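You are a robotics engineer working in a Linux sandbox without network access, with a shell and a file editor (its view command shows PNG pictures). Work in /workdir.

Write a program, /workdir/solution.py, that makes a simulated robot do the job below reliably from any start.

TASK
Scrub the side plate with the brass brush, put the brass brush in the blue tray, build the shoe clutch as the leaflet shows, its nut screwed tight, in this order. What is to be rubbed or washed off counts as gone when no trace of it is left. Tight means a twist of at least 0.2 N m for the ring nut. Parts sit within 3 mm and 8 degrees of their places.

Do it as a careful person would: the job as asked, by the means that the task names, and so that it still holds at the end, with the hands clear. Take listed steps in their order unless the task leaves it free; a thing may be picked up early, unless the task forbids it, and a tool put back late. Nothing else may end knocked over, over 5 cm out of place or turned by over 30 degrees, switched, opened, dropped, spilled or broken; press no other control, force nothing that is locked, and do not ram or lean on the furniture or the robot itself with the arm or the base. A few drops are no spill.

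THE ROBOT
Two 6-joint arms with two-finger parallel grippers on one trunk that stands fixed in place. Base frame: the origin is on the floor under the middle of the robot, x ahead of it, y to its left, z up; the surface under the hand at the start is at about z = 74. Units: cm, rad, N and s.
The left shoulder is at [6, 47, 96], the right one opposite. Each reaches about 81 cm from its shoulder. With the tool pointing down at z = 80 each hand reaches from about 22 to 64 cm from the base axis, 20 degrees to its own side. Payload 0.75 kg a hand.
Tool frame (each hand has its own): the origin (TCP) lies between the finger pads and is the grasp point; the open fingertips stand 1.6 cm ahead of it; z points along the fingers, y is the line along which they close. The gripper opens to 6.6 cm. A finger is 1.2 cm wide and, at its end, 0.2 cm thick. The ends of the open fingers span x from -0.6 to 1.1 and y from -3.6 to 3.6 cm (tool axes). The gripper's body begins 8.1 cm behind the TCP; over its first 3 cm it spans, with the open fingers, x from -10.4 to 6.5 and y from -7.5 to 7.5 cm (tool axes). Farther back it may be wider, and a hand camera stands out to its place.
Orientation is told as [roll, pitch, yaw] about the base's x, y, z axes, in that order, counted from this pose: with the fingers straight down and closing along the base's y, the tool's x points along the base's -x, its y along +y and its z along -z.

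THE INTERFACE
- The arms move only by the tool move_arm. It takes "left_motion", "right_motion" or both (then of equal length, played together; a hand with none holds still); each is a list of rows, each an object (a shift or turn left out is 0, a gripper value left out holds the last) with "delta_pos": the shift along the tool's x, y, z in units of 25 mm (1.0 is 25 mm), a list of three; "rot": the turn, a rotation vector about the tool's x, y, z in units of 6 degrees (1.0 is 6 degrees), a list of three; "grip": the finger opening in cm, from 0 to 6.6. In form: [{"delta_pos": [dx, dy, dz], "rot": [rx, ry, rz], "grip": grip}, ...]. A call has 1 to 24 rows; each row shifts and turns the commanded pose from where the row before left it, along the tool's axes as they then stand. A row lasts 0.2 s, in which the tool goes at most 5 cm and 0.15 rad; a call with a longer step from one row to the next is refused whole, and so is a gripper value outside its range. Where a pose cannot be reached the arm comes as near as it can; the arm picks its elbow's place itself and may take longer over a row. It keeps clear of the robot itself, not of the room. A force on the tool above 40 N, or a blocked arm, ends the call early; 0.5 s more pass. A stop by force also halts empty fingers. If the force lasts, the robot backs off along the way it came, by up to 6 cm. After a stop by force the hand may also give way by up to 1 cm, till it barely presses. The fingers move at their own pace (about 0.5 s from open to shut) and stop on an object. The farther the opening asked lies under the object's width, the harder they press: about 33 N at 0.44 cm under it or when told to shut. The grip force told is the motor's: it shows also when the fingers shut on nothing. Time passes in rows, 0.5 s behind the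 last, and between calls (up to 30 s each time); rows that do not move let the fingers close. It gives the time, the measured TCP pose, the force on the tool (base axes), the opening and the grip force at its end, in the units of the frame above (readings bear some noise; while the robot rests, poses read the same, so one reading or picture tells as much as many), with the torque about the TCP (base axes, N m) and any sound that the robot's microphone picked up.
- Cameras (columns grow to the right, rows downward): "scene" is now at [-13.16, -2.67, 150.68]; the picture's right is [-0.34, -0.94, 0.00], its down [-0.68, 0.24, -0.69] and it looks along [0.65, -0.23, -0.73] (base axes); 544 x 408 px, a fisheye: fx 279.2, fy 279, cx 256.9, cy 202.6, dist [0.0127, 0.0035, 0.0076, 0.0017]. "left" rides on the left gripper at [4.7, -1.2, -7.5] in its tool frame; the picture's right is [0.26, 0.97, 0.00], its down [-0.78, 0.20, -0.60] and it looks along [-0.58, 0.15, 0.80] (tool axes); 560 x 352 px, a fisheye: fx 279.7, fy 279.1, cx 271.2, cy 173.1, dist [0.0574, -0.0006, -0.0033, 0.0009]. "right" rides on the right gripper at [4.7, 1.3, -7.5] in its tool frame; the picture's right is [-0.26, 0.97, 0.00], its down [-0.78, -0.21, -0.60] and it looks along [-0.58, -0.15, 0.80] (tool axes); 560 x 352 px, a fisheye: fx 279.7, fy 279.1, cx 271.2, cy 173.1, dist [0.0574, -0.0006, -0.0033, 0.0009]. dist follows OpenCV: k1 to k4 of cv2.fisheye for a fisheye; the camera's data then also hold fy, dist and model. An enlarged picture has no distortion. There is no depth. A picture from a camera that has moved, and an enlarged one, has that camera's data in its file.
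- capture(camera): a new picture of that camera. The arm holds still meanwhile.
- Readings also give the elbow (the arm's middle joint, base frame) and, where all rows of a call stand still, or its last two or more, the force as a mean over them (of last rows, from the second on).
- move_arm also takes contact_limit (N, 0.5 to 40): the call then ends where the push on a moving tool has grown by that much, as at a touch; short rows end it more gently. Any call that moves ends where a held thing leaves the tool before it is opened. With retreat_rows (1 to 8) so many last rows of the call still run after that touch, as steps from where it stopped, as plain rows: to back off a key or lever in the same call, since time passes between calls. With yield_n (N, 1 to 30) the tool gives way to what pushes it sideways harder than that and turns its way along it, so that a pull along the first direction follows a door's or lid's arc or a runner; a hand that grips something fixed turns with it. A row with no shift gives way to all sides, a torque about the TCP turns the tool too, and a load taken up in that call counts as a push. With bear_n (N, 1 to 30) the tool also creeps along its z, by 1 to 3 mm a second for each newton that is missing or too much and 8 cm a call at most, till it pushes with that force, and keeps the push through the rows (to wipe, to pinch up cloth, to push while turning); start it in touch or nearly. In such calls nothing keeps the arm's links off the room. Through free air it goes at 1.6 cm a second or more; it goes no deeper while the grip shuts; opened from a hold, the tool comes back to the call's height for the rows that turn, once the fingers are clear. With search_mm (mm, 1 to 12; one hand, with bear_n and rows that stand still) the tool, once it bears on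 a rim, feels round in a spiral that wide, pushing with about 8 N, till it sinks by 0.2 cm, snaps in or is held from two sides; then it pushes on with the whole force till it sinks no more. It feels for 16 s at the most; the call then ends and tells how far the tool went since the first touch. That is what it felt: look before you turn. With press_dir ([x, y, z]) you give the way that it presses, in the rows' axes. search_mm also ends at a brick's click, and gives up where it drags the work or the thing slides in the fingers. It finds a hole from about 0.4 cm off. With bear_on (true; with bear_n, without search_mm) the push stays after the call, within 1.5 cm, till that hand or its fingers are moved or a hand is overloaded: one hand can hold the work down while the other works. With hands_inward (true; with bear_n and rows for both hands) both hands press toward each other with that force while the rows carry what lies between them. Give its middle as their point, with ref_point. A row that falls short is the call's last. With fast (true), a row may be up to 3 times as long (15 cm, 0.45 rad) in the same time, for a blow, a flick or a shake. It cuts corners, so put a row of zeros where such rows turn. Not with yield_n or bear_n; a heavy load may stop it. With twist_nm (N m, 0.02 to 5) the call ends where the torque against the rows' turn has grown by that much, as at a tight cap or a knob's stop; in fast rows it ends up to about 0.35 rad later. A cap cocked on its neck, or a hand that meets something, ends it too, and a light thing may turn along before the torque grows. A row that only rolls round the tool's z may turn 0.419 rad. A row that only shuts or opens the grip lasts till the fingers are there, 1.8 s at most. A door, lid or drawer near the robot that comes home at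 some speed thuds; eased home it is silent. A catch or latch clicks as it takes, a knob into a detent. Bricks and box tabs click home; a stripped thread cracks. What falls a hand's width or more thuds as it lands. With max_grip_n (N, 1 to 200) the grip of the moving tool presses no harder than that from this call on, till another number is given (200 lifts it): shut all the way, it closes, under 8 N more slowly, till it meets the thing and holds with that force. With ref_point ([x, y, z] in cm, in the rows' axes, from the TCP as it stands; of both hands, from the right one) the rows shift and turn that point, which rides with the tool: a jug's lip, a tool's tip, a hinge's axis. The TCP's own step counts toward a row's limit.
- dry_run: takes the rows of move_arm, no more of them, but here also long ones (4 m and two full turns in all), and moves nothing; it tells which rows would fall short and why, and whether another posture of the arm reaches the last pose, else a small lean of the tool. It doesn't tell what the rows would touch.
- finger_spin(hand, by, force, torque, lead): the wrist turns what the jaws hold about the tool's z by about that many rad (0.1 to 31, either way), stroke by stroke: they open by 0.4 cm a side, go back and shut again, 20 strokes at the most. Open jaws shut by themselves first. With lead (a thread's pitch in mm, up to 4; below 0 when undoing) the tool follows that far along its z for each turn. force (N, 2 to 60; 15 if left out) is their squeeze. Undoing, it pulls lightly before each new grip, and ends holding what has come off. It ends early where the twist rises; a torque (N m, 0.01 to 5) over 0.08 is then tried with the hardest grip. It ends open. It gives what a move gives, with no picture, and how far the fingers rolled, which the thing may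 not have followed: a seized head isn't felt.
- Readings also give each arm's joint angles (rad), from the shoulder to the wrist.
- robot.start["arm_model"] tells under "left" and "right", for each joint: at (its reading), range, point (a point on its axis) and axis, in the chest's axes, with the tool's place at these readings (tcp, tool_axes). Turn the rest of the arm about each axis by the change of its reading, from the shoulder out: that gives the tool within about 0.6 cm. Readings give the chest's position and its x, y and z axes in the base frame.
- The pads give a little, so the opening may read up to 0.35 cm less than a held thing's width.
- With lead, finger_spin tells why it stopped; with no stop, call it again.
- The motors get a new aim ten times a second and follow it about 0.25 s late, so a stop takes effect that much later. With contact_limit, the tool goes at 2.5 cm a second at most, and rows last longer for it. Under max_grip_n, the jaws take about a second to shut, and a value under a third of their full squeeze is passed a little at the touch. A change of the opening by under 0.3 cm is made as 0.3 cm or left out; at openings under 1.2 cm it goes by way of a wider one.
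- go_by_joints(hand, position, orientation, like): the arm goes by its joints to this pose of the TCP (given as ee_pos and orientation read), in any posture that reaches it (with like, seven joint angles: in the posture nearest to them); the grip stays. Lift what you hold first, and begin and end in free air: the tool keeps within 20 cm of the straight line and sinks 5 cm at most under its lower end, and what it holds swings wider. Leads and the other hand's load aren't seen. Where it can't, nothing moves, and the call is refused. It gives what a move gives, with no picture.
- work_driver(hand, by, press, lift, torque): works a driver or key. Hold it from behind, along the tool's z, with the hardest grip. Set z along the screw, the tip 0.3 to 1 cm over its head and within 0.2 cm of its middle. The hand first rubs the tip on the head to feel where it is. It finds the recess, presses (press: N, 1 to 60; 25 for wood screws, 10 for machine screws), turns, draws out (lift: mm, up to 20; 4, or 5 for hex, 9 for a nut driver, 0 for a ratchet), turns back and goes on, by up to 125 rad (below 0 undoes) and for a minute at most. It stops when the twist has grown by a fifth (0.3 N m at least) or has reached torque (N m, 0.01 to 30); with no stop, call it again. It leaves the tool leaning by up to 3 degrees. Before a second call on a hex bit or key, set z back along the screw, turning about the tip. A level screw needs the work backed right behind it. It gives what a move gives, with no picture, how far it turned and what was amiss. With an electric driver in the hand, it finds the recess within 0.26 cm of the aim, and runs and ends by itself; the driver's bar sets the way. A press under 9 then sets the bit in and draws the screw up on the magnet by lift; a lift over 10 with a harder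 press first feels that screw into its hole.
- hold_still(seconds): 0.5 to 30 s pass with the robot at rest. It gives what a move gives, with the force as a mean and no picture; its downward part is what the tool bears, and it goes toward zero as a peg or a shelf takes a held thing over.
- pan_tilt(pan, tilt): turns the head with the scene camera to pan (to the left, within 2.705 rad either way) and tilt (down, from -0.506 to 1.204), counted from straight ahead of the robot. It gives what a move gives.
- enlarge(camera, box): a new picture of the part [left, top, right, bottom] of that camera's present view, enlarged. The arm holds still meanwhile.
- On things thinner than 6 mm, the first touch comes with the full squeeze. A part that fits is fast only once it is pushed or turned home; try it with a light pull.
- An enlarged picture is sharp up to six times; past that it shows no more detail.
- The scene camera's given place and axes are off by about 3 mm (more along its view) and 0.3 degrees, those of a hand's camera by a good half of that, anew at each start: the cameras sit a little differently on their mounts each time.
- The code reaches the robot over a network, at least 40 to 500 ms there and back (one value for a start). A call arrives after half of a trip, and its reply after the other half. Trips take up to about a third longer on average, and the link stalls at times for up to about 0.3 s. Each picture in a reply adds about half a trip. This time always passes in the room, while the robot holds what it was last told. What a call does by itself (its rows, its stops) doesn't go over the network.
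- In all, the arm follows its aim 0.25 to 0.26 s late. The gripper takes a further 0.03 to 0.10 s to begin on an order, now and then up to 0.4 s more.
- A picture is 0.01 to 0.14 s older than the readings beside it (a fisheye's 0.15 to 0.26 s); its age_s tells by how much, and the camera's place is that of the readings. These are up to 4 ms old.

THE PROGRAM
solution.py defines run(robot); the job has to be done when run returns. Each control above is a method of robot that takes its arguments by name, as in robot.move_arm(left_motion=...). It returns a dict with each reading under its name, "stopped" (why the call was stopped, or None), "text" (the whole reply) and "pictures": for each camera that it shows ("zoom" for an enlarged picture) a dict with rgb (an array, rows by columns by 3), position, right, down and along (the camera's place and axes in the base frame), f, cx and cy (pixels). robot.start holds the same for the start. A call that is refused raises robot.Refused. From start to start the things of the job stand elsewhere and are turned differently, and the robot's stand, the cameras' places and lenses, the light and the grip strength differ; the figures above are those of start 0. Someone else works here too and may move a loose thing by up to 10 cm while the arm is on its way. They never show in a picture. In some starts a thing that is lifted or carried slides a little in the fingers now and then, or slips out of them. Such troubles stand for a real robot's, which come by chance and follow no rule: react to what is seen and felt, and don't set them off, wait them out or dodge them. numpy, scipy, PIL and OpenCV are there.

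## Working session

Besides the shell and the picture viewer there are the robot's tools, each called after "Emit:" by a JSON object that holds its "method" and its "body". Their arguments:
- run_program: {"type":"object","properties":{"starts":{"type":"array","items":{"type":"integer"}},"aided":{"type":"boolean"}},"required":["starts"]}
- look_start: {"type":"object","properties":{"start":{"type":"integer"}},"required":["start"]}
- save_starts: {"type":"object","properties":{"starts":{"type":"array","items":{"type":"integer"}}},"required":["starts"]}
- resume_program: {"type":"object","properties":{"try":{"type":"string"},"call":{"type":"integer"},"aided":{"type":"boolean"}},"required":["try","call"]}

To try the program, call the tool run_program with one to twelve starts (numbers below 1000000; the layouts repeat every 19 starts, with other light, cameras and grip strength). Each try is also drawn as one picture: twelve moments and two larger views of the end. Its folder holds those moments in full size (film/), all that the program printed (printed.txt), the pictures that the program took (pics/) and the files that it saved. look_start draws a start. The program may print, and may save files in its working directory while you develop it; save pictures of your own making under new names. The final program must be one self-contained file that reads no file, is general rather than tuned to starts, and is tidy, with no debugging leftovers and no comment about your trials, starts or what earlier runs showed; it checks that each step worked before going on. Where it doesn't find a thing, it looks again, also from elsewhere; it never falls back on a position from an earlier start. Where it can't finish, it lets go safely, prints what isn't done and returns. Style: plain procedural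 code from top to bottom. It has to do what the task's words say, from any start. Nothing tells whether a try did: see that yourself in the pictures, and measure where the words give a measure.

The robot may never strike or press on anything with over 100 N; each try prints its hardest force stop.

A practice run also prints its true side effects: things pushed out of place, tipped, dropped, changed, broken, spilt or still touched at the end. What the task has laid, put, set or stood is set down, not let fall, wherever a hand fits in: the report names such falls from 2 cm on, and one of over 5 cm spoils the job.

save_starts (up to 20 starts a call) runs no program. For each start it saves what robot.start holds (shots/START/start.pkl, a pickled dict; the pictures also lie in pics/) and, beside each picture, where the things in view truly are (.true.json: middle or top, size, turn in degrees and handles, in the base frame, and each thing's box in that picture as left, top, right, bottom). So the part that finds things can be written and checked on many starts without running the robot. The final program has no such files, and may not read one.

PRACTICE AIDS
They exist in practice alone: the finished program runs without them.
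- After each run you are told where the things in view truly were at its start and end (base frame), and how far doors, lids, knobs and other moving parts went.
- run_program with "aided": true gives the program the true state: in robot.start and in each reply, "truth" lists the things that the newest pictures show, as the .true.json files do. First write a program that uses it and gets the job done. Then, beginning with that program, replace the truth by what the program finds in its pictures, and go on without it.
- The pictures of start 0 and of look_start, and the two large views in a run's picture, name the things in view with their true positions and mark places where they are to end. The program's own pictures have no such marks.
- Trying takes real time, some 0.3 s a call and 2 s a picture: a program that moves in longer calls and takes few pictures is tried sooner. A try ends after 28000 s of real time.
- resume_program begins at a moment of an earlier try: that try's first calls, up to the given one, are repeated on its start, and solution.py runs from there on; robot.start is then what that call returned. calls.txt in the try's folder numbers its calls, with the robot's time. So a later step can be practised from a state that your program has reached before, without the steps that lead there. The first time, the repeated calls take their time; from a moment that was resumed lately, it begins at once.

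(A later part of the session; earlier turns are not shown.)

```bash
cd /workdir; cat src/d_arm.py; cat src/h_scrub.py
```

```text
# ---------------------------------------------------------------- the arms
# An arm has three poses: the one sent, the one read, and the true one. Friction keeps each joint's
# reading within a band around what was sent; the hand camera tells how the true pose lies from it.

SHOULDERS = {"left": np.array([6.0, 47.0, 96.0]), "right": np.array([6.0, -47.0, 96.0])}
UPPER_ARM, FOREARM, WRIST_TO_TCP = 30.594, 30.0, 20.0
JOINT_LOW = np.array([-2.5, -1.0, 0.45, -2.3, 0.25, -3.02])
JOINT_HIGH = np.array([2.5, 1.41, 2.7, 2.3, 2.17, 3.02])
FRICTION_BAND = np.array([5.5, 30, 16, 8, 12, 8]) / 1000
RUN_UP = np.array([8, 14, 10, 18, 14, 18]) / 1000
TRUNK_FRONT = 12.0  # the wrists stay ahead of this
LIFTING_REACH = 52.0  # farther out, a shoulder can hold the drum and lower it, but not raise it
OPEN = 6.6
arms = {}
world = {}  # name -> (shape, pose) of everything on the bench or in a hand
built = {}  # name -> (shape, pose in the holder's frame) of the parts that are fitted


def other(hand):
    return HANDS[hand == "left"]


def hand_with(name):
    return next((hand for hand in HANDS if arms[hand]["holds"] == name), None)


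def joints_for(hand, poses):
    """The six joint angles for a pose or a stack of poses; the elbow is straight beyond reach."""
    wrist = poses[..., :3, 3] - WRIST_TO_TCP * poses[..., :3, 2] - SHOULDERS[hand]
    x, y, z = np.moveaxis(wrist, -1, 0)
    waist = np.arctan2(y, x)
    elbow = np.arccos(np.clip((x * x + y * y + z * z - UPPER_ARM ** 2 - FOREARM ** 2) / (2 * UPPER_ARM * FOREARM), -1, 1))
    shoulder = np.arctan2(np.hypot(x, y), z) - np.arctan2(FOREARM * np.sin(elbow), UPPER_ARM + FOREARM * np.cos(elbow))
    slope = shoulder + elbow
    along = np.stack([np.sin(slope) * np.cos(waist), np.sin(slope) * np.sin(waist), np.cos(slope)], -1)
    side = np.stack([-np.sin(waist), np.cos(waist), 0 * waist], -1)
    m = np.stack([np.cross(side, along), side, along], -2) @ poses[..., :3, :3]
    return np.stack([waist, shoulder, elbow, np.arctan2(m[..., 1, 2], m[..., 0, 2]),
                     np.arccos(np.clip(m[..., 2, 2], -1, 1)), np.arctan2(m[..., 2, 1], -m[..., 2, 0])], -1)


def pose_for(hand, joints):
    waist, shoulder, elbow, roll, pitch, spin = joints
    upper = rot_z(waist) @ rot_y(shoulder)
    lower = upper @ rot_y(elbow)
    axes = lower @ rot_z(roll) @ rot_y(pitch) @ rot_z(spin)
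    return frame(SHOULDERS[hand] + UPPER_ARM * upper[:, 2] + FOREARM * lower[:, 2] + WRIST_TO_TCP * axes[:, 2], axes)


def as_read(hand, poses):
    """What the arm reads when its tool truly is at these poses."""
    read = np.array(poses)
    read[..., :3, :3] = arms[hand]["twist"].T @ read[..., :3, :3]
    read[..., :3, 3] -= arms[hand]["offset"]
    return read


def as_true(hand, read):
    return frame(read[:3, 3] + arms[hand]["offset"], arms[hand]["twist"] @ read[:3, :3])


def tool_pose(hand):
    return as_true(hand, arms[hand]["read"])


def hand_as_thing(hand):
    return hand_shape(arms[hand]["width"]), tool_pose(hand)


def carry_along(hand):
    name = arms[hand]["holds"]
    if name:
        world[name] = (world[name][0], tool_pose(hand) @ arms[hand]["in_hand"])


def correct_hand(hand, true_pose):
    read = arms[hand]["read"]
    twist = Rotation.from_matrix(true_pose[:3, :3] @ read[:3, :3].T).as_matrix()
    arms[hand].update(offset=true_pose[:3, 3] - read[:3, 3], twist=twist)
    carry_along(hand)


def joint_room(hand, poses, bend=0.0):
    """How far (rad) the tightest joint is from its limit at these true poses; below zero beyond it.

    bend is how much more than its least the elbow is to stay bent."""
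    joints = joints_for(hand, as_read(hand, poses))
    room = np.minimum(joints - JOINT_LOW - [0, 0, bend, 0, 0, 0], JOINT_HIGH - joints) * [1, 2.5, 0.5, 1, 1, 1]
    return np.minimum(room.min(-1), (backed_off(poses, WRIST_TO_TCP)[..., 0, 3] - TRUNK_FRONT) / 16)


def strain(hand, tools):
    """How far the middle of the hand is beyond the reach at which the shoulder can raise the drum."""
    return norm((backed_off(tools, WRIST_TO_TCP / 2)[..., :3, 3] - SHOULDERS[hand])[..., :2], axis=-1) - LIFTING_REACH


def bears_drum(hand):
    return arms[hand]["holds"] == "drum" and world["drum"][1][2, 3] > BOARD_Z + 1


def take_readings(reply):
    for hand, arm in arms.items():
        axes = Rotation.from_euler("xyz", reply[hand + "_orientation"]).as_matrix() @ TOOL_DOWN
        arm.update(read=frame(reply[hand + "_ee_pos"], axes), width=reply[hand + "_grip_width"], torque=reply[hand + "_torque"])
    return reply


def wake_arms(robot):
    for hand in HANDS:
        arms[hand] = dict(twist=np.eye(3), offset=np.zeros(3), holds=None, tried=[], stop="", calibration=0.5,
                          band=FRICTION_BAND, way=np.ones(6), lag=-FRICTION_BAND / 3)
    take_readings(robot.start)
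    for hand, arm in arms.items():
        picture = robot.start["pictures"].get(hand) or robot.capture(camera=hand)["pictures"][hand]
        arm.update(sent=arm["read"], lens=picture, mount=inverse(arm["read"]) @ camera_pose(picture))
        calibrate_camera(hand, picture)


def calibrate_camera(hand, picture):
    """Place a hand's camera on its mount by the fingers that it shows."""
    arm = arms[hand]
    pose, quality = refine(picture, finger_shape(arm["width"]), arm["read"], (), (8, 6, 5, 4, 3, 2, 2), (0.3, 0.0003))
    if quality > arm["calibration"]:
        arm.update(mount=inverse(pose) @ camera_pose(picture), calibration=quality)


def between(start, end, share):
    step = turn_vector(inverse(start) @ end)
    return frame(start[:3, 3] + share * (end[:3, 3] - start[:3, 3]), start[:3, :3] @ turn(share * step))


def rows_between(start, end, stride=4.5, swing=0.14):
    step = inverse(start) @ end
    return int(max(1, np.ceil(norm(step[:3, 3]) / stride), np.ceil(norm(turn_vector(step)) / swing)))


def send(robot, hand, waypoints, **options):
    """Play waypoints (pose, opening or None) as rows. Gives whether all of them were played."""
    arm, rows = arms[hand], []
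    last, pace = arm["sent"], 0.35 if arm["holds"] == "drum" else 1.0
    for pose, opening in waypoints:
        count, start = rows_between(last, pose, 4.9 * pace, 0.148 * pace), last
        for k in range(1, count + 1):
            here = between(start, pose, k / count)
            step, last = inverse(last) @ here, here
            row = dict(delta_pos=(step[:3, 3] / 2.5).tolist(), rot=(turn_vector(step) / rad(6)).tolist())
            rows.append((row if opening is None else dict(row, grip=float(np.clip(opening, 0, OPEN))), here))
    for part in np.array_split(np.arange(len(rows)), -(-len(rows) // 24)):
        reply = take_readings(robot.move_arm(**{hand + "_motion": [rows[k][0] for k in part]}, **options))
        carry_along(hand)
        arm["stop"] = reply["stopped"] or ("out of reach" if "out of reach" in reply["text"] else "")
        if arm["stop"]:
            arm["sent"] = arm["read"]
            return False
        arm["sent"] = rows[part[-1]][1]
    return True


def follow(robot, hand, path, opening=None, **options):
    """Lead the tool through true poses, sending each joint ahead by its friction. Gives whether it got there."""
    arm, waypoints = arms[hand], []
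    last = joints_for(hand, arm["read"])
    lag = last - joints_for(hand, arm["sent"])
    for pose, joints in zip(path, joints_for(hand, as_read(hand, np.array(path)))):
        if bears_drum(hand) and strain(hand, pose) > 0:
            joints[1] = max(joints[1], last[1])
        moves = np.abs(joints - last) > 0.0004
        way = np.where(moves, np.sign(joints - last), arm["way"])
        arm.update(lag=arm["lag"] - (way != arm["way"]) * way * arm["band"], way=way)
        new_lag = np.where(moves, arm["lag"], lag)
        if not waypoints and np.abs(new_lag - lag).max() > 0.008:
            waypoints.append((pose_for(hand, last - new_lag), opening))
        lag, last = new_lag, np.where(moves, joints, last)
        waypoints.append((pose_for(hand, last - lag), opening))
    return send(robot, hand, waypoints, **options)


def has_lost_load(hand):
    return bool(arms[hand]["holds"]) and arms[hand]["width"] < 0.6


def check_load(hand):
    if has_lost_load(hand):
        raise Failed(f"the {arms[hand]['holds']} has slipped out of the {hand} hand")


def move(robot, hand, path, opening=None):
    """Follow a path through free air, and learn the friction from where the joints come to rest."""
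    arm = arms[hand]
    way, lag, start = arm["way"], arm["lag"], joints_for(hand, arm["read"])
    got_there = follow(robot, hand, path, opening)
    check_load(hand)
    if not got_there:
        raise Failed(f"the {hand} arm did not get through: {arm['stop']}")
    end = joints_for(hand, arm["read"])
    arm["lag"] = end - joints_for(hand, arm["sent"])
    turned_back = (way != arm["way"]) & (np.abs(end - start) > 0.001) & (np.abs(end - start).max() < 0.15)
    seen = np.clip(np.abs(arm["lag"] - lag), 0.6 * FRICTION_BAND, 1.5 * FRICTION_BAND)
    arm["band"] = np.where(turned_back, 0.6 * arm["band"] + 0.4 * seen, arm["band"])


def settle(robot, hand, tool, onward=-UP):
    """Come to a pose with each joint turning the way it will go on, so that friction and play repeat."""
    here, further = joints_for(hand, as_read(hand, np.array([tool, shifted(tool, onward)])))
    way = np.where(np.abs(further - here) > 0.003, np.sign(further - here), arms[hand]["way"])
    start = as_true(hand, pose_for(hand, here - way * RUN_UP - 0.3 * (further - here)))
    move(robot, hand, straight(tool_pose(hand), start) + [between(start, tool, share) for share in (0, 0.5, 0.85, 1)])


def set_grip(robot, hand, opening):
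    send(robot, hand, [(arms[hand]["sent"], opening)])


def straight(start, end, stride=1.5):
    """Poses along a straight line, slowing toward its end."""
    count = rows_between(start, end, stride, 0.08)
    return [between(start, end, 1 - (1 - k / count) ** 1.3) for k in range(1, count + 1)]


def by_joints(hand, start, end):
    """Poses along the even turning of all joints, easing out at the end."""
    first, last = joints_for(hand, as_read(hand, np.array([start, end])))
    shares = np.linspace(0, 1, 40)
    poses = [pose_for(hand, first + share * (last - first)) for share in shares]
    steps = [inverse(a) @ b for a, b in zip(poses, poses[1:])]
    rows = np.r_[0, np.cumsum([max(norm(s[:3, 3]) / 4.2, norm(turn_vector(s)) / 0.135, 1e-4) for s in steps])]
    marks = np.linspace(0, rows[-1], int(rows[-1]) + 2)
    marks = np.r_[marks[1:-1], 0.25 * marks[-2] + 0.75 * marks[-1], marks[-1]]
    return [as_true(hand, pose_for(hand, first + share * (last - first))) for share in np.interp(marks, rows, shares)]


def zoom(robot, camera, lens, point, radius):
    """An enlarged picture of what lies within radius of a point; lens is the camera's whole view."""
    height, width = lens["rgb"].shape[:2]
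    half = np.clip(radius * lens["f"] / norm(point - lens["position"]), 45, height / 2)
    u, v = np.clip(project(lens, point), half, [width - half, height - half])
    box = [int(u - half), int(v - half), int(u + half), int(v + half)]
    return seen_from(robot.enlarge(camera=camera, box=box)["pictures"]["zoom"], camera_pose(lens))


def tool_axes(heading, pitch, flipped=False):
    """Fingers down, then swung out along heading by pitch; the camera faces back unless flipped."""
    return rot_z(heading) @ rot_y(-pitch) @ TOOL_DOWN @ rot_z(np.pi * flipped)


def bearing(hand, point):
    return np.arctan2(point[1] - SHOULDERS[hand][1], point[0] - SHOULDERS[hand][0])


def park_pose(hand):
    point = np.array([28.0, 44.0 if hand == "left" else -44.0, 98.0])
    return frame(point, tool_axes(bearing(hand, point), 0))


# ---------------------------------------------------------------- scrubbing

SECTORS = np.arange(30, 390, 60)
scrubbing = dict(owed=np.full(len(SECTORS), 2), radii=[4.0, 3.9, 3.5, 4.2, 3.7, 4.0, 3.4], rust_tint=None)
done, doubts = set(), []


def brush_on_plate(azimuth, yaw, rise, side=0.0):
    """The bristles on the plate's ring at an azimuth; with the same yaw, the handle lies across the centre."""
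    axes = rot_z(rad(yaw))
    point = pose_of("plate")[:3, 3] + polar(scrubbing["radii"][0], azimuth, 0.2 + rise) + polar(side, azimuth + 90)
    return frame(point - axes @ BRISTLES, axes)


def plate_face(robot):
    """Points of the plate's face as the head sees them, with their tint (red against blue) and brightness in %."""
    picture = zoom(robot, "scene", head["lens"], middle_of("plate"), 7)
    pose, quality = fit(picture, PLATE, spun(PLATE, pose_of("plate")), 1.5, (), (0.5, 0.5, 0.1, 0.02, 0.02, 0.1))
    if quality < CLEAR_ENOUGH["plate"] or lean_of(pose) > rad(5):
        raise Failed("the plate does not lie as it did")
    world["plate"] = (PLATE, pose)
    grid = np.array(list(itertools.product(np.arange(-4.6, 4.7, 0.1), np.arange(-4.6, 4.7, 0.1), [0.2])))
    from_holes = norm(grid[:, None, :2] - np.array(HOLES["plate"])[:, :2], axis=2).min(1)
    points = apply(pose, grid[(np.abs(norm(grid, axis=1) - 3.35) < 1.15) & (from_holes > 0.8)])
    logs = 100 * np.log(cv2.GaussianBlur(picture["rgb"].astype(np.float32), (0, 0), 2.5) + 1)
    colours = sample(logs, project(picture, points)[None])[0]
    return points - pose[:3, 3], colours[:, 0] - colours[:, 2], colours.mean(1)


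def rusty_sectors(robot):
    """Which sectors of the plate show rust: browner than bare steel, or darker than their surroundings."""
    points, tint, brightness = plate_face(robot)
    x, y = points[:, :2].T
    terms, keep = np.c_[np.ones(len(x)), x, y, x * x, x * y, y * y], np.ones(len(x), bool)
    for _ in range(4):
        shade = brightness - terms @ np.linalg.lstsq(terms[keep], brightness[keep], rcond=None)[0]
        keep = shade > -2
    rusty = (tint > min(scrubbing["rust_tint"] - 15, np.percentile(tint, 10) + 3)) | (shade < -4)
    off = np.abs(wrap(np.degrees(np.arctan2(y, x))[rusty] - SECTORS[:, None], 360))
    return (off < 36).sum(1) >= 15


def scrub_sector(robot, hand, azimuth, yaw):
    """Feel for the plate with the bristles and rub to and fro along its ring."""
    def tool(rise, side=0.0):
        return brush_on_plate(azimuth, yaw, rise, side) @ inverse(arms[hand]["in_hand"])

    move(robot, hand, by_joints(hand, tool_pose(hand), tool(1.2)))
    look_at(robot, hand, "plate", 0.8)
    for depth in (0.45, 0.85, 1.25):
        follow(robot, hand, straight(tool_pose(hand), tool(-depth), 0.6))
        touch = (tool_pose(hand) - tool(0))[2, 3]
        if touch + depth > 0.3:
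            break
    check_load(hand)
    rubbed = follow(robot, hand, [tool(touch - 0.4, side) for side in 2.4 * np.sin(np.pi / 3 * np.arange(1, 25))])
    check_load(hand)
    go(robot, hand, raised_by(tool_pose(hand), 1.5))
    return rubbed


def scrub_plate(robot):
    """Scrub sector by sector, round after round, till each has had a further pass after it looked clean."""
    for name in ("plate", "brush"):
        search_for(robot, name)
    if lean_of(pose_of("plate")) > rad(5):
        return put_down(robot, *fetch(robot, "plate", free_spots("plate"), FLAT_PLATE_GRASPS, 3.0))
    if scrubbing["rust_tint"] is None:
        scrubbing["rust_tint"] = np.median(plate_face(robot)[1])
    goals = [brush_on_plate(a, a, 0.5) for a in range(0, 360, 30)]
    hand, _ = fetch(robot, "brush", goals, SCRUBBING_GRASP, 3.0, [min(HANDS, key=lambda h: norm(SHOULDERS[h] - middle_of("plate")))])
    owed, radii = scrubbing["owed"], scrubbing["radii"]

    def tool(azimuth, yaw, rise):
        return brush_on_plate(azimuth, yaw, rise) @ inverse(arms[hand]["in_hand"])

    neutral = min(range(0, 360, 3), key=lambda a: abs(joints_for(hand, as_read(hand, tool(a, a, 0)))[5]))
    angles = wrap(SECTORS - neutral, 360)
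    while owed.any() and len(radii) > 1:
        for count, k in enumerate([k for k in np.argsort(angles) if owed[k]]):
            azimuth, yaw = neutral + angles[k], neutral + np.clip(angles[k], -158, 158)
            if not count:
                travel(robot, hand, tool(azimuth, yaw, 3.0))
                look_at(robot, hand, "plate", 2.5)
            owed[k] -= scrub_sector(robot, hand, azimuth, yaw)
        travel(robot, hand, shifted(tool(neutral, neutral, 5.0), [-4, 16 * np.sign(SHOULDERS[hand][1]), 0]))
        owed[rusty_sectors(robot)] = 2
        radii.pop(0)
    if owed.any():
        doubts.append("the side plate may still show a trace of rust")
    done.add("scrubbing")


def brush_is_in_tray():
    """Whether the brush was laid in the tray and has not been seen elsewhere since."""
    if "brush laid" not in done or "brush" not in world:
        return "brush laid" in done
    x, y, z = apply(inverse(pose_of("tray")) @ pose_of("brush"), [(-8.5, 0, 1.7), (8.5, 0, 1.7)]).T
    return not hand_with("brush") and np.abs(x).max() < 10.05 and np.abs(y).max() < 3.3 and z.max() < 3.6


def stow_brush(robot):
    search_for(robot, "brush")
    goals = [pose_of("tray") @ frame((0, 0, 0.45), rot_z(rad(a)) @ rot_y(rad(-3))) for a in (0, 180)]
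    hand = hand_with("brush")
    if hand:
        goal = max(goals, key=lambda goal: joint_room(hand, goal @ inverse(arms[hand]["in_hand"])))
    else:
        hand, goal = fetch(robot, "brush", goals, GRASPS["brush"], 4.0)
    travel(robot, hand, load_to(hand, raised_by(goal, 4)))
    look_at(robot, hand, "tray", 2.0)
    put_down(robot, hand, goal)
    done.add("brush laid")
```

```bash
cd /workdir; cat src/b_shapes.py; cat src/c_vision.py
```

```text
# ---------------------------------------------------------------- the shapes of the things
# An edge is a table of points with their tangents. A solid is an upright ring sector
# (x, y, inner radius, outer radius, first angle, last angle, bottom, top) or a box (low, high).

def arc(centre, radius, first=0, last=360, step=0.2):
    count = max(10, int(radius * rad(last - first) / step))
    a = rad(first + (last - first) * (np.arange(count) + 0.5) / count)
    ring = np.c_[np.cos(a), np.sin(a), 0 * a]
    return np.c_[np.asarray(centre) + radius * ring, np.cross(UP, ring)]


def line(start, end, step=0.2):
    start, end = np.asarray(start, float), np.asarray(end, float)
    count = max(2, int(norm(end - start) / step))
    along = (np.arange(count)[:, None] + 0.5) / count
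    return np.c_[start + along * (end - start), np.tile(unit(end - start), (count, 1))]


def rectangle(x0, x1, y0, y1, z, step=0.4):
    corners = [(x0, y0, z), (x1, y0, z), (x1, y1, z), (x0, y1, z)]
    return np.vstack([line(corners[i - 1], corners[i], step) for i in range(4)])


def rod(centre, radius, bottom, top):
    return (centre[0], centre[1], 0.0, radius, -180, 180, bottom, top)


def shape(name, edges, middle, radius, rings=(), boxes=(), rods=(), period=None):
    """rods are solids whose outlines count as edges; period is the turn that looks the same."""
    rings, skin = list(rings) + list(rods), [np.zeros((0, 6))]
    for x, y, inner, outer, first, last, bottom, top in rings:
        skin += [arc((x, y, z), r, first, last, 0.8) for r in (inner, outer) if r
                 for z in np.linspace(bottom, top, 2 + (top - bottom > 1))]
    skin = [np.vstack(skin)[:, :3]] + [list(itertools.product(*zip(*box))) for box in boxes]
    return dict(name=name, edges=np.vstack(edges), middle=np.array(middle, float), radius=radius, rings=rings,
                boxes=list(boxes), rods=list(rods), period=period, skin=np.vstack(skin))


PIN_CIRCLE, PIN_TOP, DISC_TOP, SHAFT_TOP = 3.5, 5.6, 3.3, 9.8
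SHOE_HEIGHT, NUT_HEIGHT, DRUM_HEIGHT = 1.5, 1.2, 4.8
O = np.zeros(3)


def holder_shape():
    edges = [rectangle(-6.94, 6.94, -6.94, 6.94, 1.34, 0.7), arc(DISC_TOP * UP, 4.89, step=0.3),
             arc(3.0 * UP, 4.89, step=0.6), arc(3.4 * UP, 1.29), arc(8.04 * UP, 0.84),
             arc(SHAFT_TOP * UP, 0.5)]
    rods = [rod(O, 0.843, 3.4, 8.0), rod(O, 0.585, 8.2, 9.7)]
    for place in (0, 120, 240):
        for angle, radius, top, tip, bevel in ((0, 0.393, PIN_TOP, 0.267, 0.2), (72, 0.288, 4.6, 0.192, 0.15)):
            foot = polar(PIN_CIRCLE, place + angle)
            edges += [arc(foot + top * UP, tip), arc(foot + DISC_TOP * UP, radius)]
            rods.append(rod(foot, radius, DISC_TOP, top - bevel))
    return shape("holder", edges, (0, 0, 4), 8.0, [rod(O, 4.89, 3.0, DISC_TOP), rod(O, 1.8, 1.4, 3.0)],
                 [((-6.94, -6.94, -1), (6.94, 6.94, 1.34))], rods)


def shoe_shape():
    top, inner, outer = SHOE_HEIGHT, 2.443, 4.602
    edges = [arc(1.4 * UP, 4.895, 8, 88), arc(0.1 * UP, 4.895, 8, 88, 0.4), arc(O, outer, -15, 8, 0.4)]
    for z in (0, top):
        edges += [arc(z * UP, inner, -15, 90, 0.15), arc(polar(PIN_CIRCLE, 0, z), 0.424, step=0.13),
                  arc(polar(PIN_CIRCLE, 72, z), 0.345, step=0.13)]
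        edges += [line(polar(inner, a, z), polar(outer, a, z), 0.15) for a in (-15.08, 90)]
    edges += [arc(top * UP, outer, -15, 90)]
    edges += [line(polar(r, a), polar(r, a, top), 0.15) for r in (inner, outer) for a in (-15.08, 90)]
    return shape("shoe", edges, polar(3.3, 38, top / 2), 3.8,
                 [(0, 0, inner, outer, -15.08, 90, 0, top), (0, 0, 4.5, 4.895, 8, 88, 0.1, 1.4)])


def plate_shape():
    edges = [arc(0.2 * UP, 4.8, step=0.25), arc(O, 4.8, step=0.5), arc(0.2 * UP, 1.87, step=0.15), arc(O, 1.87, step=0.3)]
    edges += [arc(polar(PIN_CIRCLE, a, 0.2), 0.43, step=0.1) for a in (0, 120, 240)]
    rings = [(0, 0, inner, outer, -180, 180, 0, 0.2) for inner, outer in ((1.87, 3.8), (3.2, 4.8))]
    return shape("plate", edges, (0, 0, 0.1), 5.0, rings, period=rad(120))


def drum_shape():
    edges = [arc(2.69 * UP, 5.4, step=0.3), arc(O, 5.4, step=0.3), arc(DRUM_HEIGHT * UP, 0.864, step=0.1)]
    return shape("drum", edges, (0, 0, 2.8), 6.0, rods=[rod(O, 5.4, 0, 2.69), rod(O, 2.0, 2.69, DRUM_HEIGHT)], period=0)


def nut_shape():
    edges = [arc(z * UP, r, step=0.1) for z in (0, NUT_HEIGHT) for r in (1.405, 0.631)]
    return shape("nut", edges, (0, 0, NUT_HEIGHT / 2), 1.9, rods=[rod(O, 1.405, 0, NUT_HEIGHT)], period=0)


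def brush_shape():
    """Its hulls are the corners of its orange pieces."""
    outline = [(-8.5, 0.31), (-7, 0.68), (-4, 0.8), (-0.5, 0.6), (1.5, 0.49), (4.2, 0.62), (8.5, 0.64)]
    edges, boxes = [], [((-7.3, -0.71, 2.0), (-0.68, 0.71, 3.02)), ((4.6, -0.5, 0), (8.1, 0.5, 1.33))]
    hulls = [list(itertools.product((-7.35, -0.62), (-0.72, 0.72), (2.0, 3.04)))]
    for (x0, w0), (x1, w1) in zip(outline, outline[1:]):
        boxes.append(((x0, -min(w0, w1), 1.33), (x1, min(w0, w1), 2.03)))
        hulls.append([(x, side * w, z) for x, w in ((x0, w0), (x1, w1)) for side in (-1, 1) for z in (1.33, 2.03)])
        for side, z in itertools.product((-1, 1), (1.33,) if -8 < x0 < -1 else (1.33, 2.03)):
            edges.append(line((x0, side * w0, z), (x1, side * w1, z), 0.2))
    for x, width, bottom, top in ((-8.5, 0.31, 1.33, 2.03), (8.5, 0.64, 1.33, 2.03), (-7.35, 0.71, 2.2, 2.9), (-0.63, 0.71, 2.2, 2.9)):
        edges += [line((x, side * width, bottom), (x, side * width, top), 0.12) for side in (-1, 1)]
        edges += [line((x, -width, z), (x, width, z), 0.12) for z in ((bottom, top) if top < 2.5 else (3.04,))]
    edges += [line((-7.1, y, 3.02), (-0.9, y, 3.02), 0.3) for y in (-0.71, 0.71)]
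    return dict(shape("brush", edges, (0, 0, 1.9), 9.0, boxes=boxes), hulls=np.array(hulls))


def tray_shape():
    edges = [rectangle(-10.2, 10.2, -3.35, 3.35, z) for z in (0.1, 1.75)] + [rectangle(-9.95, 9.95, -3.1, 3.1, 0.45)]
    boxes = [((-10.2, -3.35, 0), (10.2, 3.35, 0.4))]
    boxes += [((x, -3.35, 0), (x + 0.25, 3.35, 1.75)) for x in (-10.2, 9.95)]
    boxes += [((-10.2, y, 0), (10.2, y + 0.25, 1.75)) for y in (-3.35, 3.1)]
    hulls = np.array([list(itertools.product((-10.2, 10.2), (-3.35, 3.35), (0, 1.75)))])
    return dict(shape("tray", edges, (0, 0, 0.9), 11.0, boxes=boxes, period=np.pi), hulls=hulls)


def board_shape():
    """The board with its brush rest and the plate's posts, on the table."""
    posts = [rod(PLATE_STAND + polar(PIN_CIRCLE, a), 0.7, -1, PLATE_STAND[2]) for a in (-90, 30, 150)]
    boxes = [((-16, -26, -9), (16, 26, 0)), ((-22.5, -70, -9), (60, 70, -1.2)), ((-12.2, 2.5, 0), (-8.8, 4.5, 1.33))]
    return shape("board", [rectangle(-16, 16, -26, 26, 0, 1.0)], O, 99.0, posts, boxes)


def surroundings_shape():
    """Where the leaflet stands behind the board and the basket to its left."""
    return shape("surroundings", [line(O, UP)], O, 99.0, boxes=[((19.5, -70, -2), (60, 70, 27)), ((3, 27.5, -2), (60, 70, 12))])


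def finger_shape(opening):
    """The outlines of the finger ends as the hand camera sees them, in the tool's frame."""
    edges = []
    for side in (-1, 1):
        ends = [(-0.205, 0.02, 1.66), (0.757, 0.02, 1.66), (-1.5, 0.37, -2), (0.757, 0.29, 1.66), (1.51, 1.82, -2)]
        a, b, c, d, e = (np.array(ends) + [0, opening / 2, 0]) * [1, side, 1]
        edges += [line(a, b, 0.06)[1:-1], line(a, c, 0.15)[1:], line(d, e, 0.15)[1:]]
    return shape("fingers", edges, UP, 5.0)


def hand_shape(opening):
    """A gripper as an obstacle, in its tool's frame."""
    half = opening / 2
    spans = [(-0.7, 1.1, half + 0.9, 0, 1.66), (-1.8, 1.7, half + 2.1, -3, 0), (-3, 2.5, half + 2.9, -6.3, -3),
             (-3.2, 3, 6.3, -8.1, -6.3), (-3, 3, 7.5, -11, -8.1), (-10.4, 6.5, 2.6, -13, -6.9), (-3.5, 3.5, 4, -22, -11)]
    return shape("hand", [line(O, UP)], -8 * UP, 16.0, boxes=[((x0, -y, z0), (x1, y, z1)) for x0, x1, y, z0, z1 in spans])


HOLES = {"shoe": [polar(PIN_CIRCLE, 0), polar(PIN_CIRCLE, 72)], "plate": [polar(PIN_CIRCLE, a) for a in (0, 120, 240)],
         "drum": [O], "nut": [O]}
PLATE_STAND = np.array([-9.8, 14.6, 1.4])
HOLDER, SHOE, PLATE, DRUM, NUT = holder_shape(), shoe_shape(), plate_shape(), drum_shape(), nut_shape()
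BRUSH, TRAY, BOARD, SURROUNDINGS = brush_shape(), tray_shape(), board_shape(), surroundings_shape()


def clearance(thing, points):
    """The distance of points (in the thing's own frame) from its surface; below zero inside."""
    x, y, z = points[..., 0], points[..., 1], points[..., 2]
    nearest = np.full(x.shape, np.inf)
    for cx, cy, inner, outer, first, last, bottom, top in thing["rings"]:
        r = np.hypot(x - cx, y - cy)
        gap = np.maximum(r - outer, np.maximum(bottom - z, z - top))
        if inner:
            gap = np.maximum(gap, inner - r)
        if last - first < 360:
            beyond = np.abs(wrap(np.arctan2(y - cy, x - cx) - rad(first + last) / 2)) - rad(last - first) / 2
            gap = np.maximum(gap, r * np.sin(np.minimum(beyond, np.pi / 2)))
        nearest = np.minimum(nearest, gap)
    for low, high in thing["boxes"]:
        nearest = np.minimum(nearest, np.maximum(low - points, points - high).max(-1))
    return nearest


# ---------------------------------------------------------------- fitting shapes to pictures

def camera_pose(picture):
    axes = np.c_[picture["right"], picture["down"], picture["along"]]
    return frame(picture["position"], Rotation.from_matrix(axes).as_matrix())


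def seen_from(picture, pose):
    """The same picture with its camera put at another pose."""
    return dict(picture, position=pose[:3, 3], right=pose[:3, 0], down=pose[:3, 1], along=pose[:3, 2])


def project(picture, points):
    d = np.asarray(points, float) - picture["position"]
    x, y, z = d @ picture["right"], d @ picture["down"], d @ picture["along"]
    if picture.get("model") == "fisheye":
        r = np.maximum(np.hypot(x, y), 1e-9)
        t = np.arctan2(r, z)
        scale = t * np.polyval(np.r_[picture["dist"][::-1], 1], t * t) / r
    else:
        scale = 1 / np.maximum(z, 0.5)
    return np.stack([picture["cx"] + picture["f"] * x * scale,
                     picture["cy"] + picture.get("fy", picture["f"]) * y * scale], -1)


def on_plane(picture, pixels, z):
    """The points at height z that pixels of an enlarged picture show."""
    across = (np.asarray(pixels) - [picture["cx"], picture["cy"]]) / picture["f"]
    rays = across @ np.array([picture["right"], picture["down"]]) + picture["along"]
    return picture["position"] + rays * (z - picture["position"][2]) / rays[..., 2:]


def sample(image, pixels):
    pixels = pixels.astype(np.float32)
    return cv2.remap(image, pixels[..., 0], pixels[..., 1], cv2.INTER_LINEAR, borderMode=cv2.BORDER_REPLICATE)


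def smooth(picture, sigma=1.0):
    key = ("smooth", sigma)
    if key not in picture:
        picture[key] = cv2.GaussianBlur(16 * np.sqrt(picture["rgb"].astype(np.float32) + 4), (0, 0), sigma)
    return picture[key]


def tints(picture):
    """How much redder and how much bluer than green each pixel is."""
    if "tints" not in picture:
        logs = np.log(cv2.GaussianBlur(picture["rgb"].astype(np.float32), (0, 0), 0.7) + 6)
        picture["tints"] = logs[..., 0] - logs[..., 1], logs[..., 2] - logs[..., 1]
    return picture["tints"]


def painted(picture, clouds, margin=0):
    """The pixels within the outline of any of these clouds of points, or within a margin of it."""
    mask = np.zeros(picture["rgb"].shape[:2], np.uint8)
    for points in clouds:
        cv2.fillConvexPoly(mask, cv2.convexHull(np.round(project(picture, points)).astype(np.int32)), 1)
    return cv2.dilate(mask, np.ones((2 * margin + 1,) * 2)) > 0


def colour_match(picture, thing, pose):
    """How well the outline of the brush or the tray agrees with what has its colour there (0 to 1)."""
    red, blue = tints(picture)
    hulls = apply(pose, thing["hulls"])
    near = painted(picture, hulls, 20) & ~picture.get("mask", np.False_)
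    sheen = (picture["rgb"][..., 0] > 200) & (red > 0.1) & (blue < -0.3 * red) & (blue > -0.9 * red)
    coloured = sheen | (red > 0.42) & (blue < -0.2)
    if thing is TRAY:
        near, coloured = near & (red < 0.3), (red < -0.15) & (blue > 0.25)
    inside, coloured = painted(picture, hulls)[near], coloured[near]
    return (inside & coloured).sum() / max((inside | coloured).sum(), 1)


def edge_maps(picture, blur):
    """For eight directions, how clearly an edge runs near each pixel (0 to 1)."""
    key = ("edges", blur)
    if key not in picture:
        image = smooth(picture, 1.2)
        gx, gy = cv2.Sobel(image, -1, 1, 0) / 8, cv2.Sobel(image, -1, 0, 1) / 8
        xx, xy, yy = (gx * gx).sum(2), (gx * gy).sum(2), (gy * gy).sum(2)
        maps = []
        for a in np.arange(8, dtype=np.float32) * np.float32(np.pi / 8):
            c, s = np.cos(a), np.sin(a)
            across = np.maximum(c * c * xx + 2 * c * s * xy + s * s * yy, 0)
            g = np.maximum(np.sqrt(across) - 1.5 * np.sqrt(np.maximum(xx + yy - across, 0)) - 0.4, 0)
            maps.append(cv2.GaussianBlur(g / (g + 2.5), (0, 0), blur))
        picture[key] = np.array(maps)
    return picture[key]


RAY_STEPS = np.r_[0.06, 0.11, 0.18, np.arange(0.28, 2, 0.15), np.arange(2.1, 11, 0.3)]


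def in_sight(picture, points, things):
    """Which points the camera sees, past the things (shape, pose) and the picture's own mask."""
    pixels = project(picture, points)
    height, width = picture["rgb"].shape[:2]
    seen = (pixels > 3).all(1) & (pixels < [width - 4, height - 4]).all(1)
    if "mask" in picture:
        seen[seen] = ~picture["mask"][pixels[seen, 1].astype(int), pixels[seen, 0].astype(int)]
    for thing, pose in things:
        own, eye = apply(inverse(pose), points[seen]), apply(inverse(pose), picture["position"])
        rays = (eye - own) / norm(eye - own, axis=1)[:, None]
        path = (own[:, None] + RAY_STEPS[:, None] * rays[:, None]).astype(np.float32)
        seen[seen] = clearance(thing, path).min(1) > -0.015
    return seen


def visible_edges(picture, thing, pose, others=()):
    eye = apply(inverse(pose), picture["position"])
    edges = [thing["edges"]]
    for x, y, _, radius, _, _, bottom, top in thing["rods"]:
        facing = np.degrees(np.arctan2(eye[1] - y, eye[0] - x))
        spread = np.degrees(np.arccos(min(1, radius / np.hypot(eye[0] - x, eye[1] - y))))
        for foot in (polar(radius, facing + side * spread) + [x, y, 0] for side in (-1, 1)):
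            edges.append(line(foot + bottom * UP, foot + top * UP))
    edges = np.vstack(edges)
    return edges[in_sight(picture, apply(pose, edges[:, :3]), [(thing, pose), *others])]


def edge_pixels(picture, edges, pose):
    """Where edge points fall in the picture, and the directions across them."""
    pixels = project(picture, apply(pose, edges[:, :3]))
    along = project(picture, apply(pose, edges[:, :3] + 0.01 * edges[:, 3:])) - pixels
    return pixels, along[:, ::-1] * [-1, 1] / np.maximum(norm(along, axis=1), 1e-9)[:, None]


def best_shift(picture, thing, pose, edges, reach, stride):
    """Slide a pose across the view by up to reach pixels to where its edges match best."""
    maps = edge_maps(picture, max(1.0, 0.8 * stride))
    pixels, across = edge_pixels(picture, edges, pose)
    bins = np.round(np.arctan2(across[:, 1], across[:, 0]) * 8 / np.pi).astype(int) % 8
    steps = np.arange(-(reach // stride), reach // stride + 1).astype(int) * stride
    u = np.clip(np.round(pixels[:, :1]).astype(int) + steps, 0, maps.shape[2] - 1)
    v = np.clip(np.round(pixels[:, 1:]).astype(int) + steps, 0, maps.shape[1] - 1)
    votes = maps[bins[:, None, None], v[:, :, None], u[:, None, :]].mean(0)
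    row, column = np.unravel_index(votes.argmax(), votes.shape)
    depth = (apply(pose, thing["middle"]) - picture["position"]) @ picture["along"]
    shift = (steps[column] * picture["right"] + steps[row] * picture["down"]) * depth / picture["f"]
    return shifted(pose, shift), votes.max()


def nearest_edges(picture, pixels, across, reach):
    """For each point, how far across its edge the picture's edge lies, and how clear that is."""
    offsets = np.arange(-reach - 1, reach + 1.01, 0.5)
    path = pixels[:, None] + offsets[:, None] * across[:, None]
    along = across[:, None, ::-1] * [-1, 1]
    profile = sum(sample(smooth(picture), path + k * along) for k in (-2, 0, 2)) / 3
    slope = norm(profile[:, 2:] - profile[:, :-2], axis=2)
    before, here, after, offsets = slope[:, :-2], slope[:, 1:-1], slope[:, 2:], offsets[2:-2]
    merit = here / (here + 5) * ((here >= after) & (here > before)) * np.exp(-(offsets / reach) ** 2)
    at = (np.arange(len(pixels)), merit.argmax(1))
    bend = np.minimum(before[at] - 2 * here[at] + after[at], -1e-6)
    offset = offsets[at[1]] + 0.25 * np.clip((before[at] - after[at]) / bend, -1, 1)
    return offset, here[at] ** 2 / (here[at] ** 2 + 9) * (merit[at] > 0)


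def refine(picture, thing, pose, others=(), reaches=(8, 6, 4, 3, 2, 2), slack=(1.0, 0.1), edges=None):
    """Pull a pose onto the picture's edges; slack is how far (cm, rad) it is expected to be off.

    Gives the pose and the share of the visible edge points that lie on an edge of the picture.
    From close by, the brush and the tray keep their roll, which a piece of them hardly shows."""
    prior, stiffness = pose, np.diag(np.repeat(1 / np.array(slack, float), 6 // len(slack)) ** 2)
    if "hulls" in thing and norm(pose[:3, 3] - picture["position"]) < 28:
        stiffness[3:, 3:] += 1e6 * np.outer(pose[:3, 0], pose[:3, 0])
    for step, reach in enumerate(reaches):
        if edges is None or step == len(reaches) // 2:
            edges = visible_edges(picture, thing, pose, others)
        if len(edges) < 20:
            return prior, 0.0
        pixels, across = edge_pixels(picture, edges, pose)
        offset, clear = nearest_edges(picture, pixels, across, reach)
        points, middle = apply(pose, edges[:, :3]), apply(pose, thing["middle"])
        pull = np.stack([((project(picture, points + 0.001 * axis) - pixels) * across).sum(1) / 0.001
                         for axis in np.eye(3)], 1)
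        jacobian = np.c_[pull, np.cross(points - middle, pull)]
        drift = np.r_[middle - apply(prior, thing["middle"]), turn_vector(pose @ inverse(prior))]
        change = np.zeros(6)
        for width in reach * np.array([0.7, 0.4, 0.3, 0.25, 0.25]):
            weight = 0.3 * clear / (1 + ((offset - jacobian @ change) / width) ** 2) ** 2
            change = np.linalg.solve(jacobian.T @ (weight[:, None] * jacobian) + stiffness,
                                     jacobian.T @ (weight * offset) - stiffness @ drift)
        pose = shifted(turned_about(pose, middle, change[3:]), change[:3])
    return pose, float(np.mean(clear * np.exp(-((offset - jacobian @ change) / 1.2) ** 2)))


def fit(picture, thing, guesses, reach, others=(), slack=(1.0, 0.1), keep=3):
    """The best fit of a shape near any of the guessed poses, up to reach cm across the view, and its quality."""
    def judged(pose, quality):
        return pose, 0.4 * quality + 0.6 * colour_match(picture, thing, pose) ** 2 if "hulls" in thing else quality

    scale = picture["f"] / norm(apply(guesses[0], thing["middle"]) - picture["position"])
    stride = int(np.clip(reach * scale / 12, 2, 5))
    rough = []
    for guess in guesses:
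        edges = visible_edges(picture, dict(thing, edges=thing["edges"][::2]), guess, others)
        if len(edges) >= 20:
            rough.append(judged(*best_shift(picture, thing, guess, edges, reach * scale, stride)))
    rough.sort(key=lambda found: -found[1])
    fine = [judged(*refine(picture, thing, pose, others, (3 * stride, 2 * stride, 6, 4, 3, 2, 2), slack))
            for pose, _ in rough[:keep]]
    return max(fine, key=lambda found: found[1], default=(guesses[0], 0.0))
```

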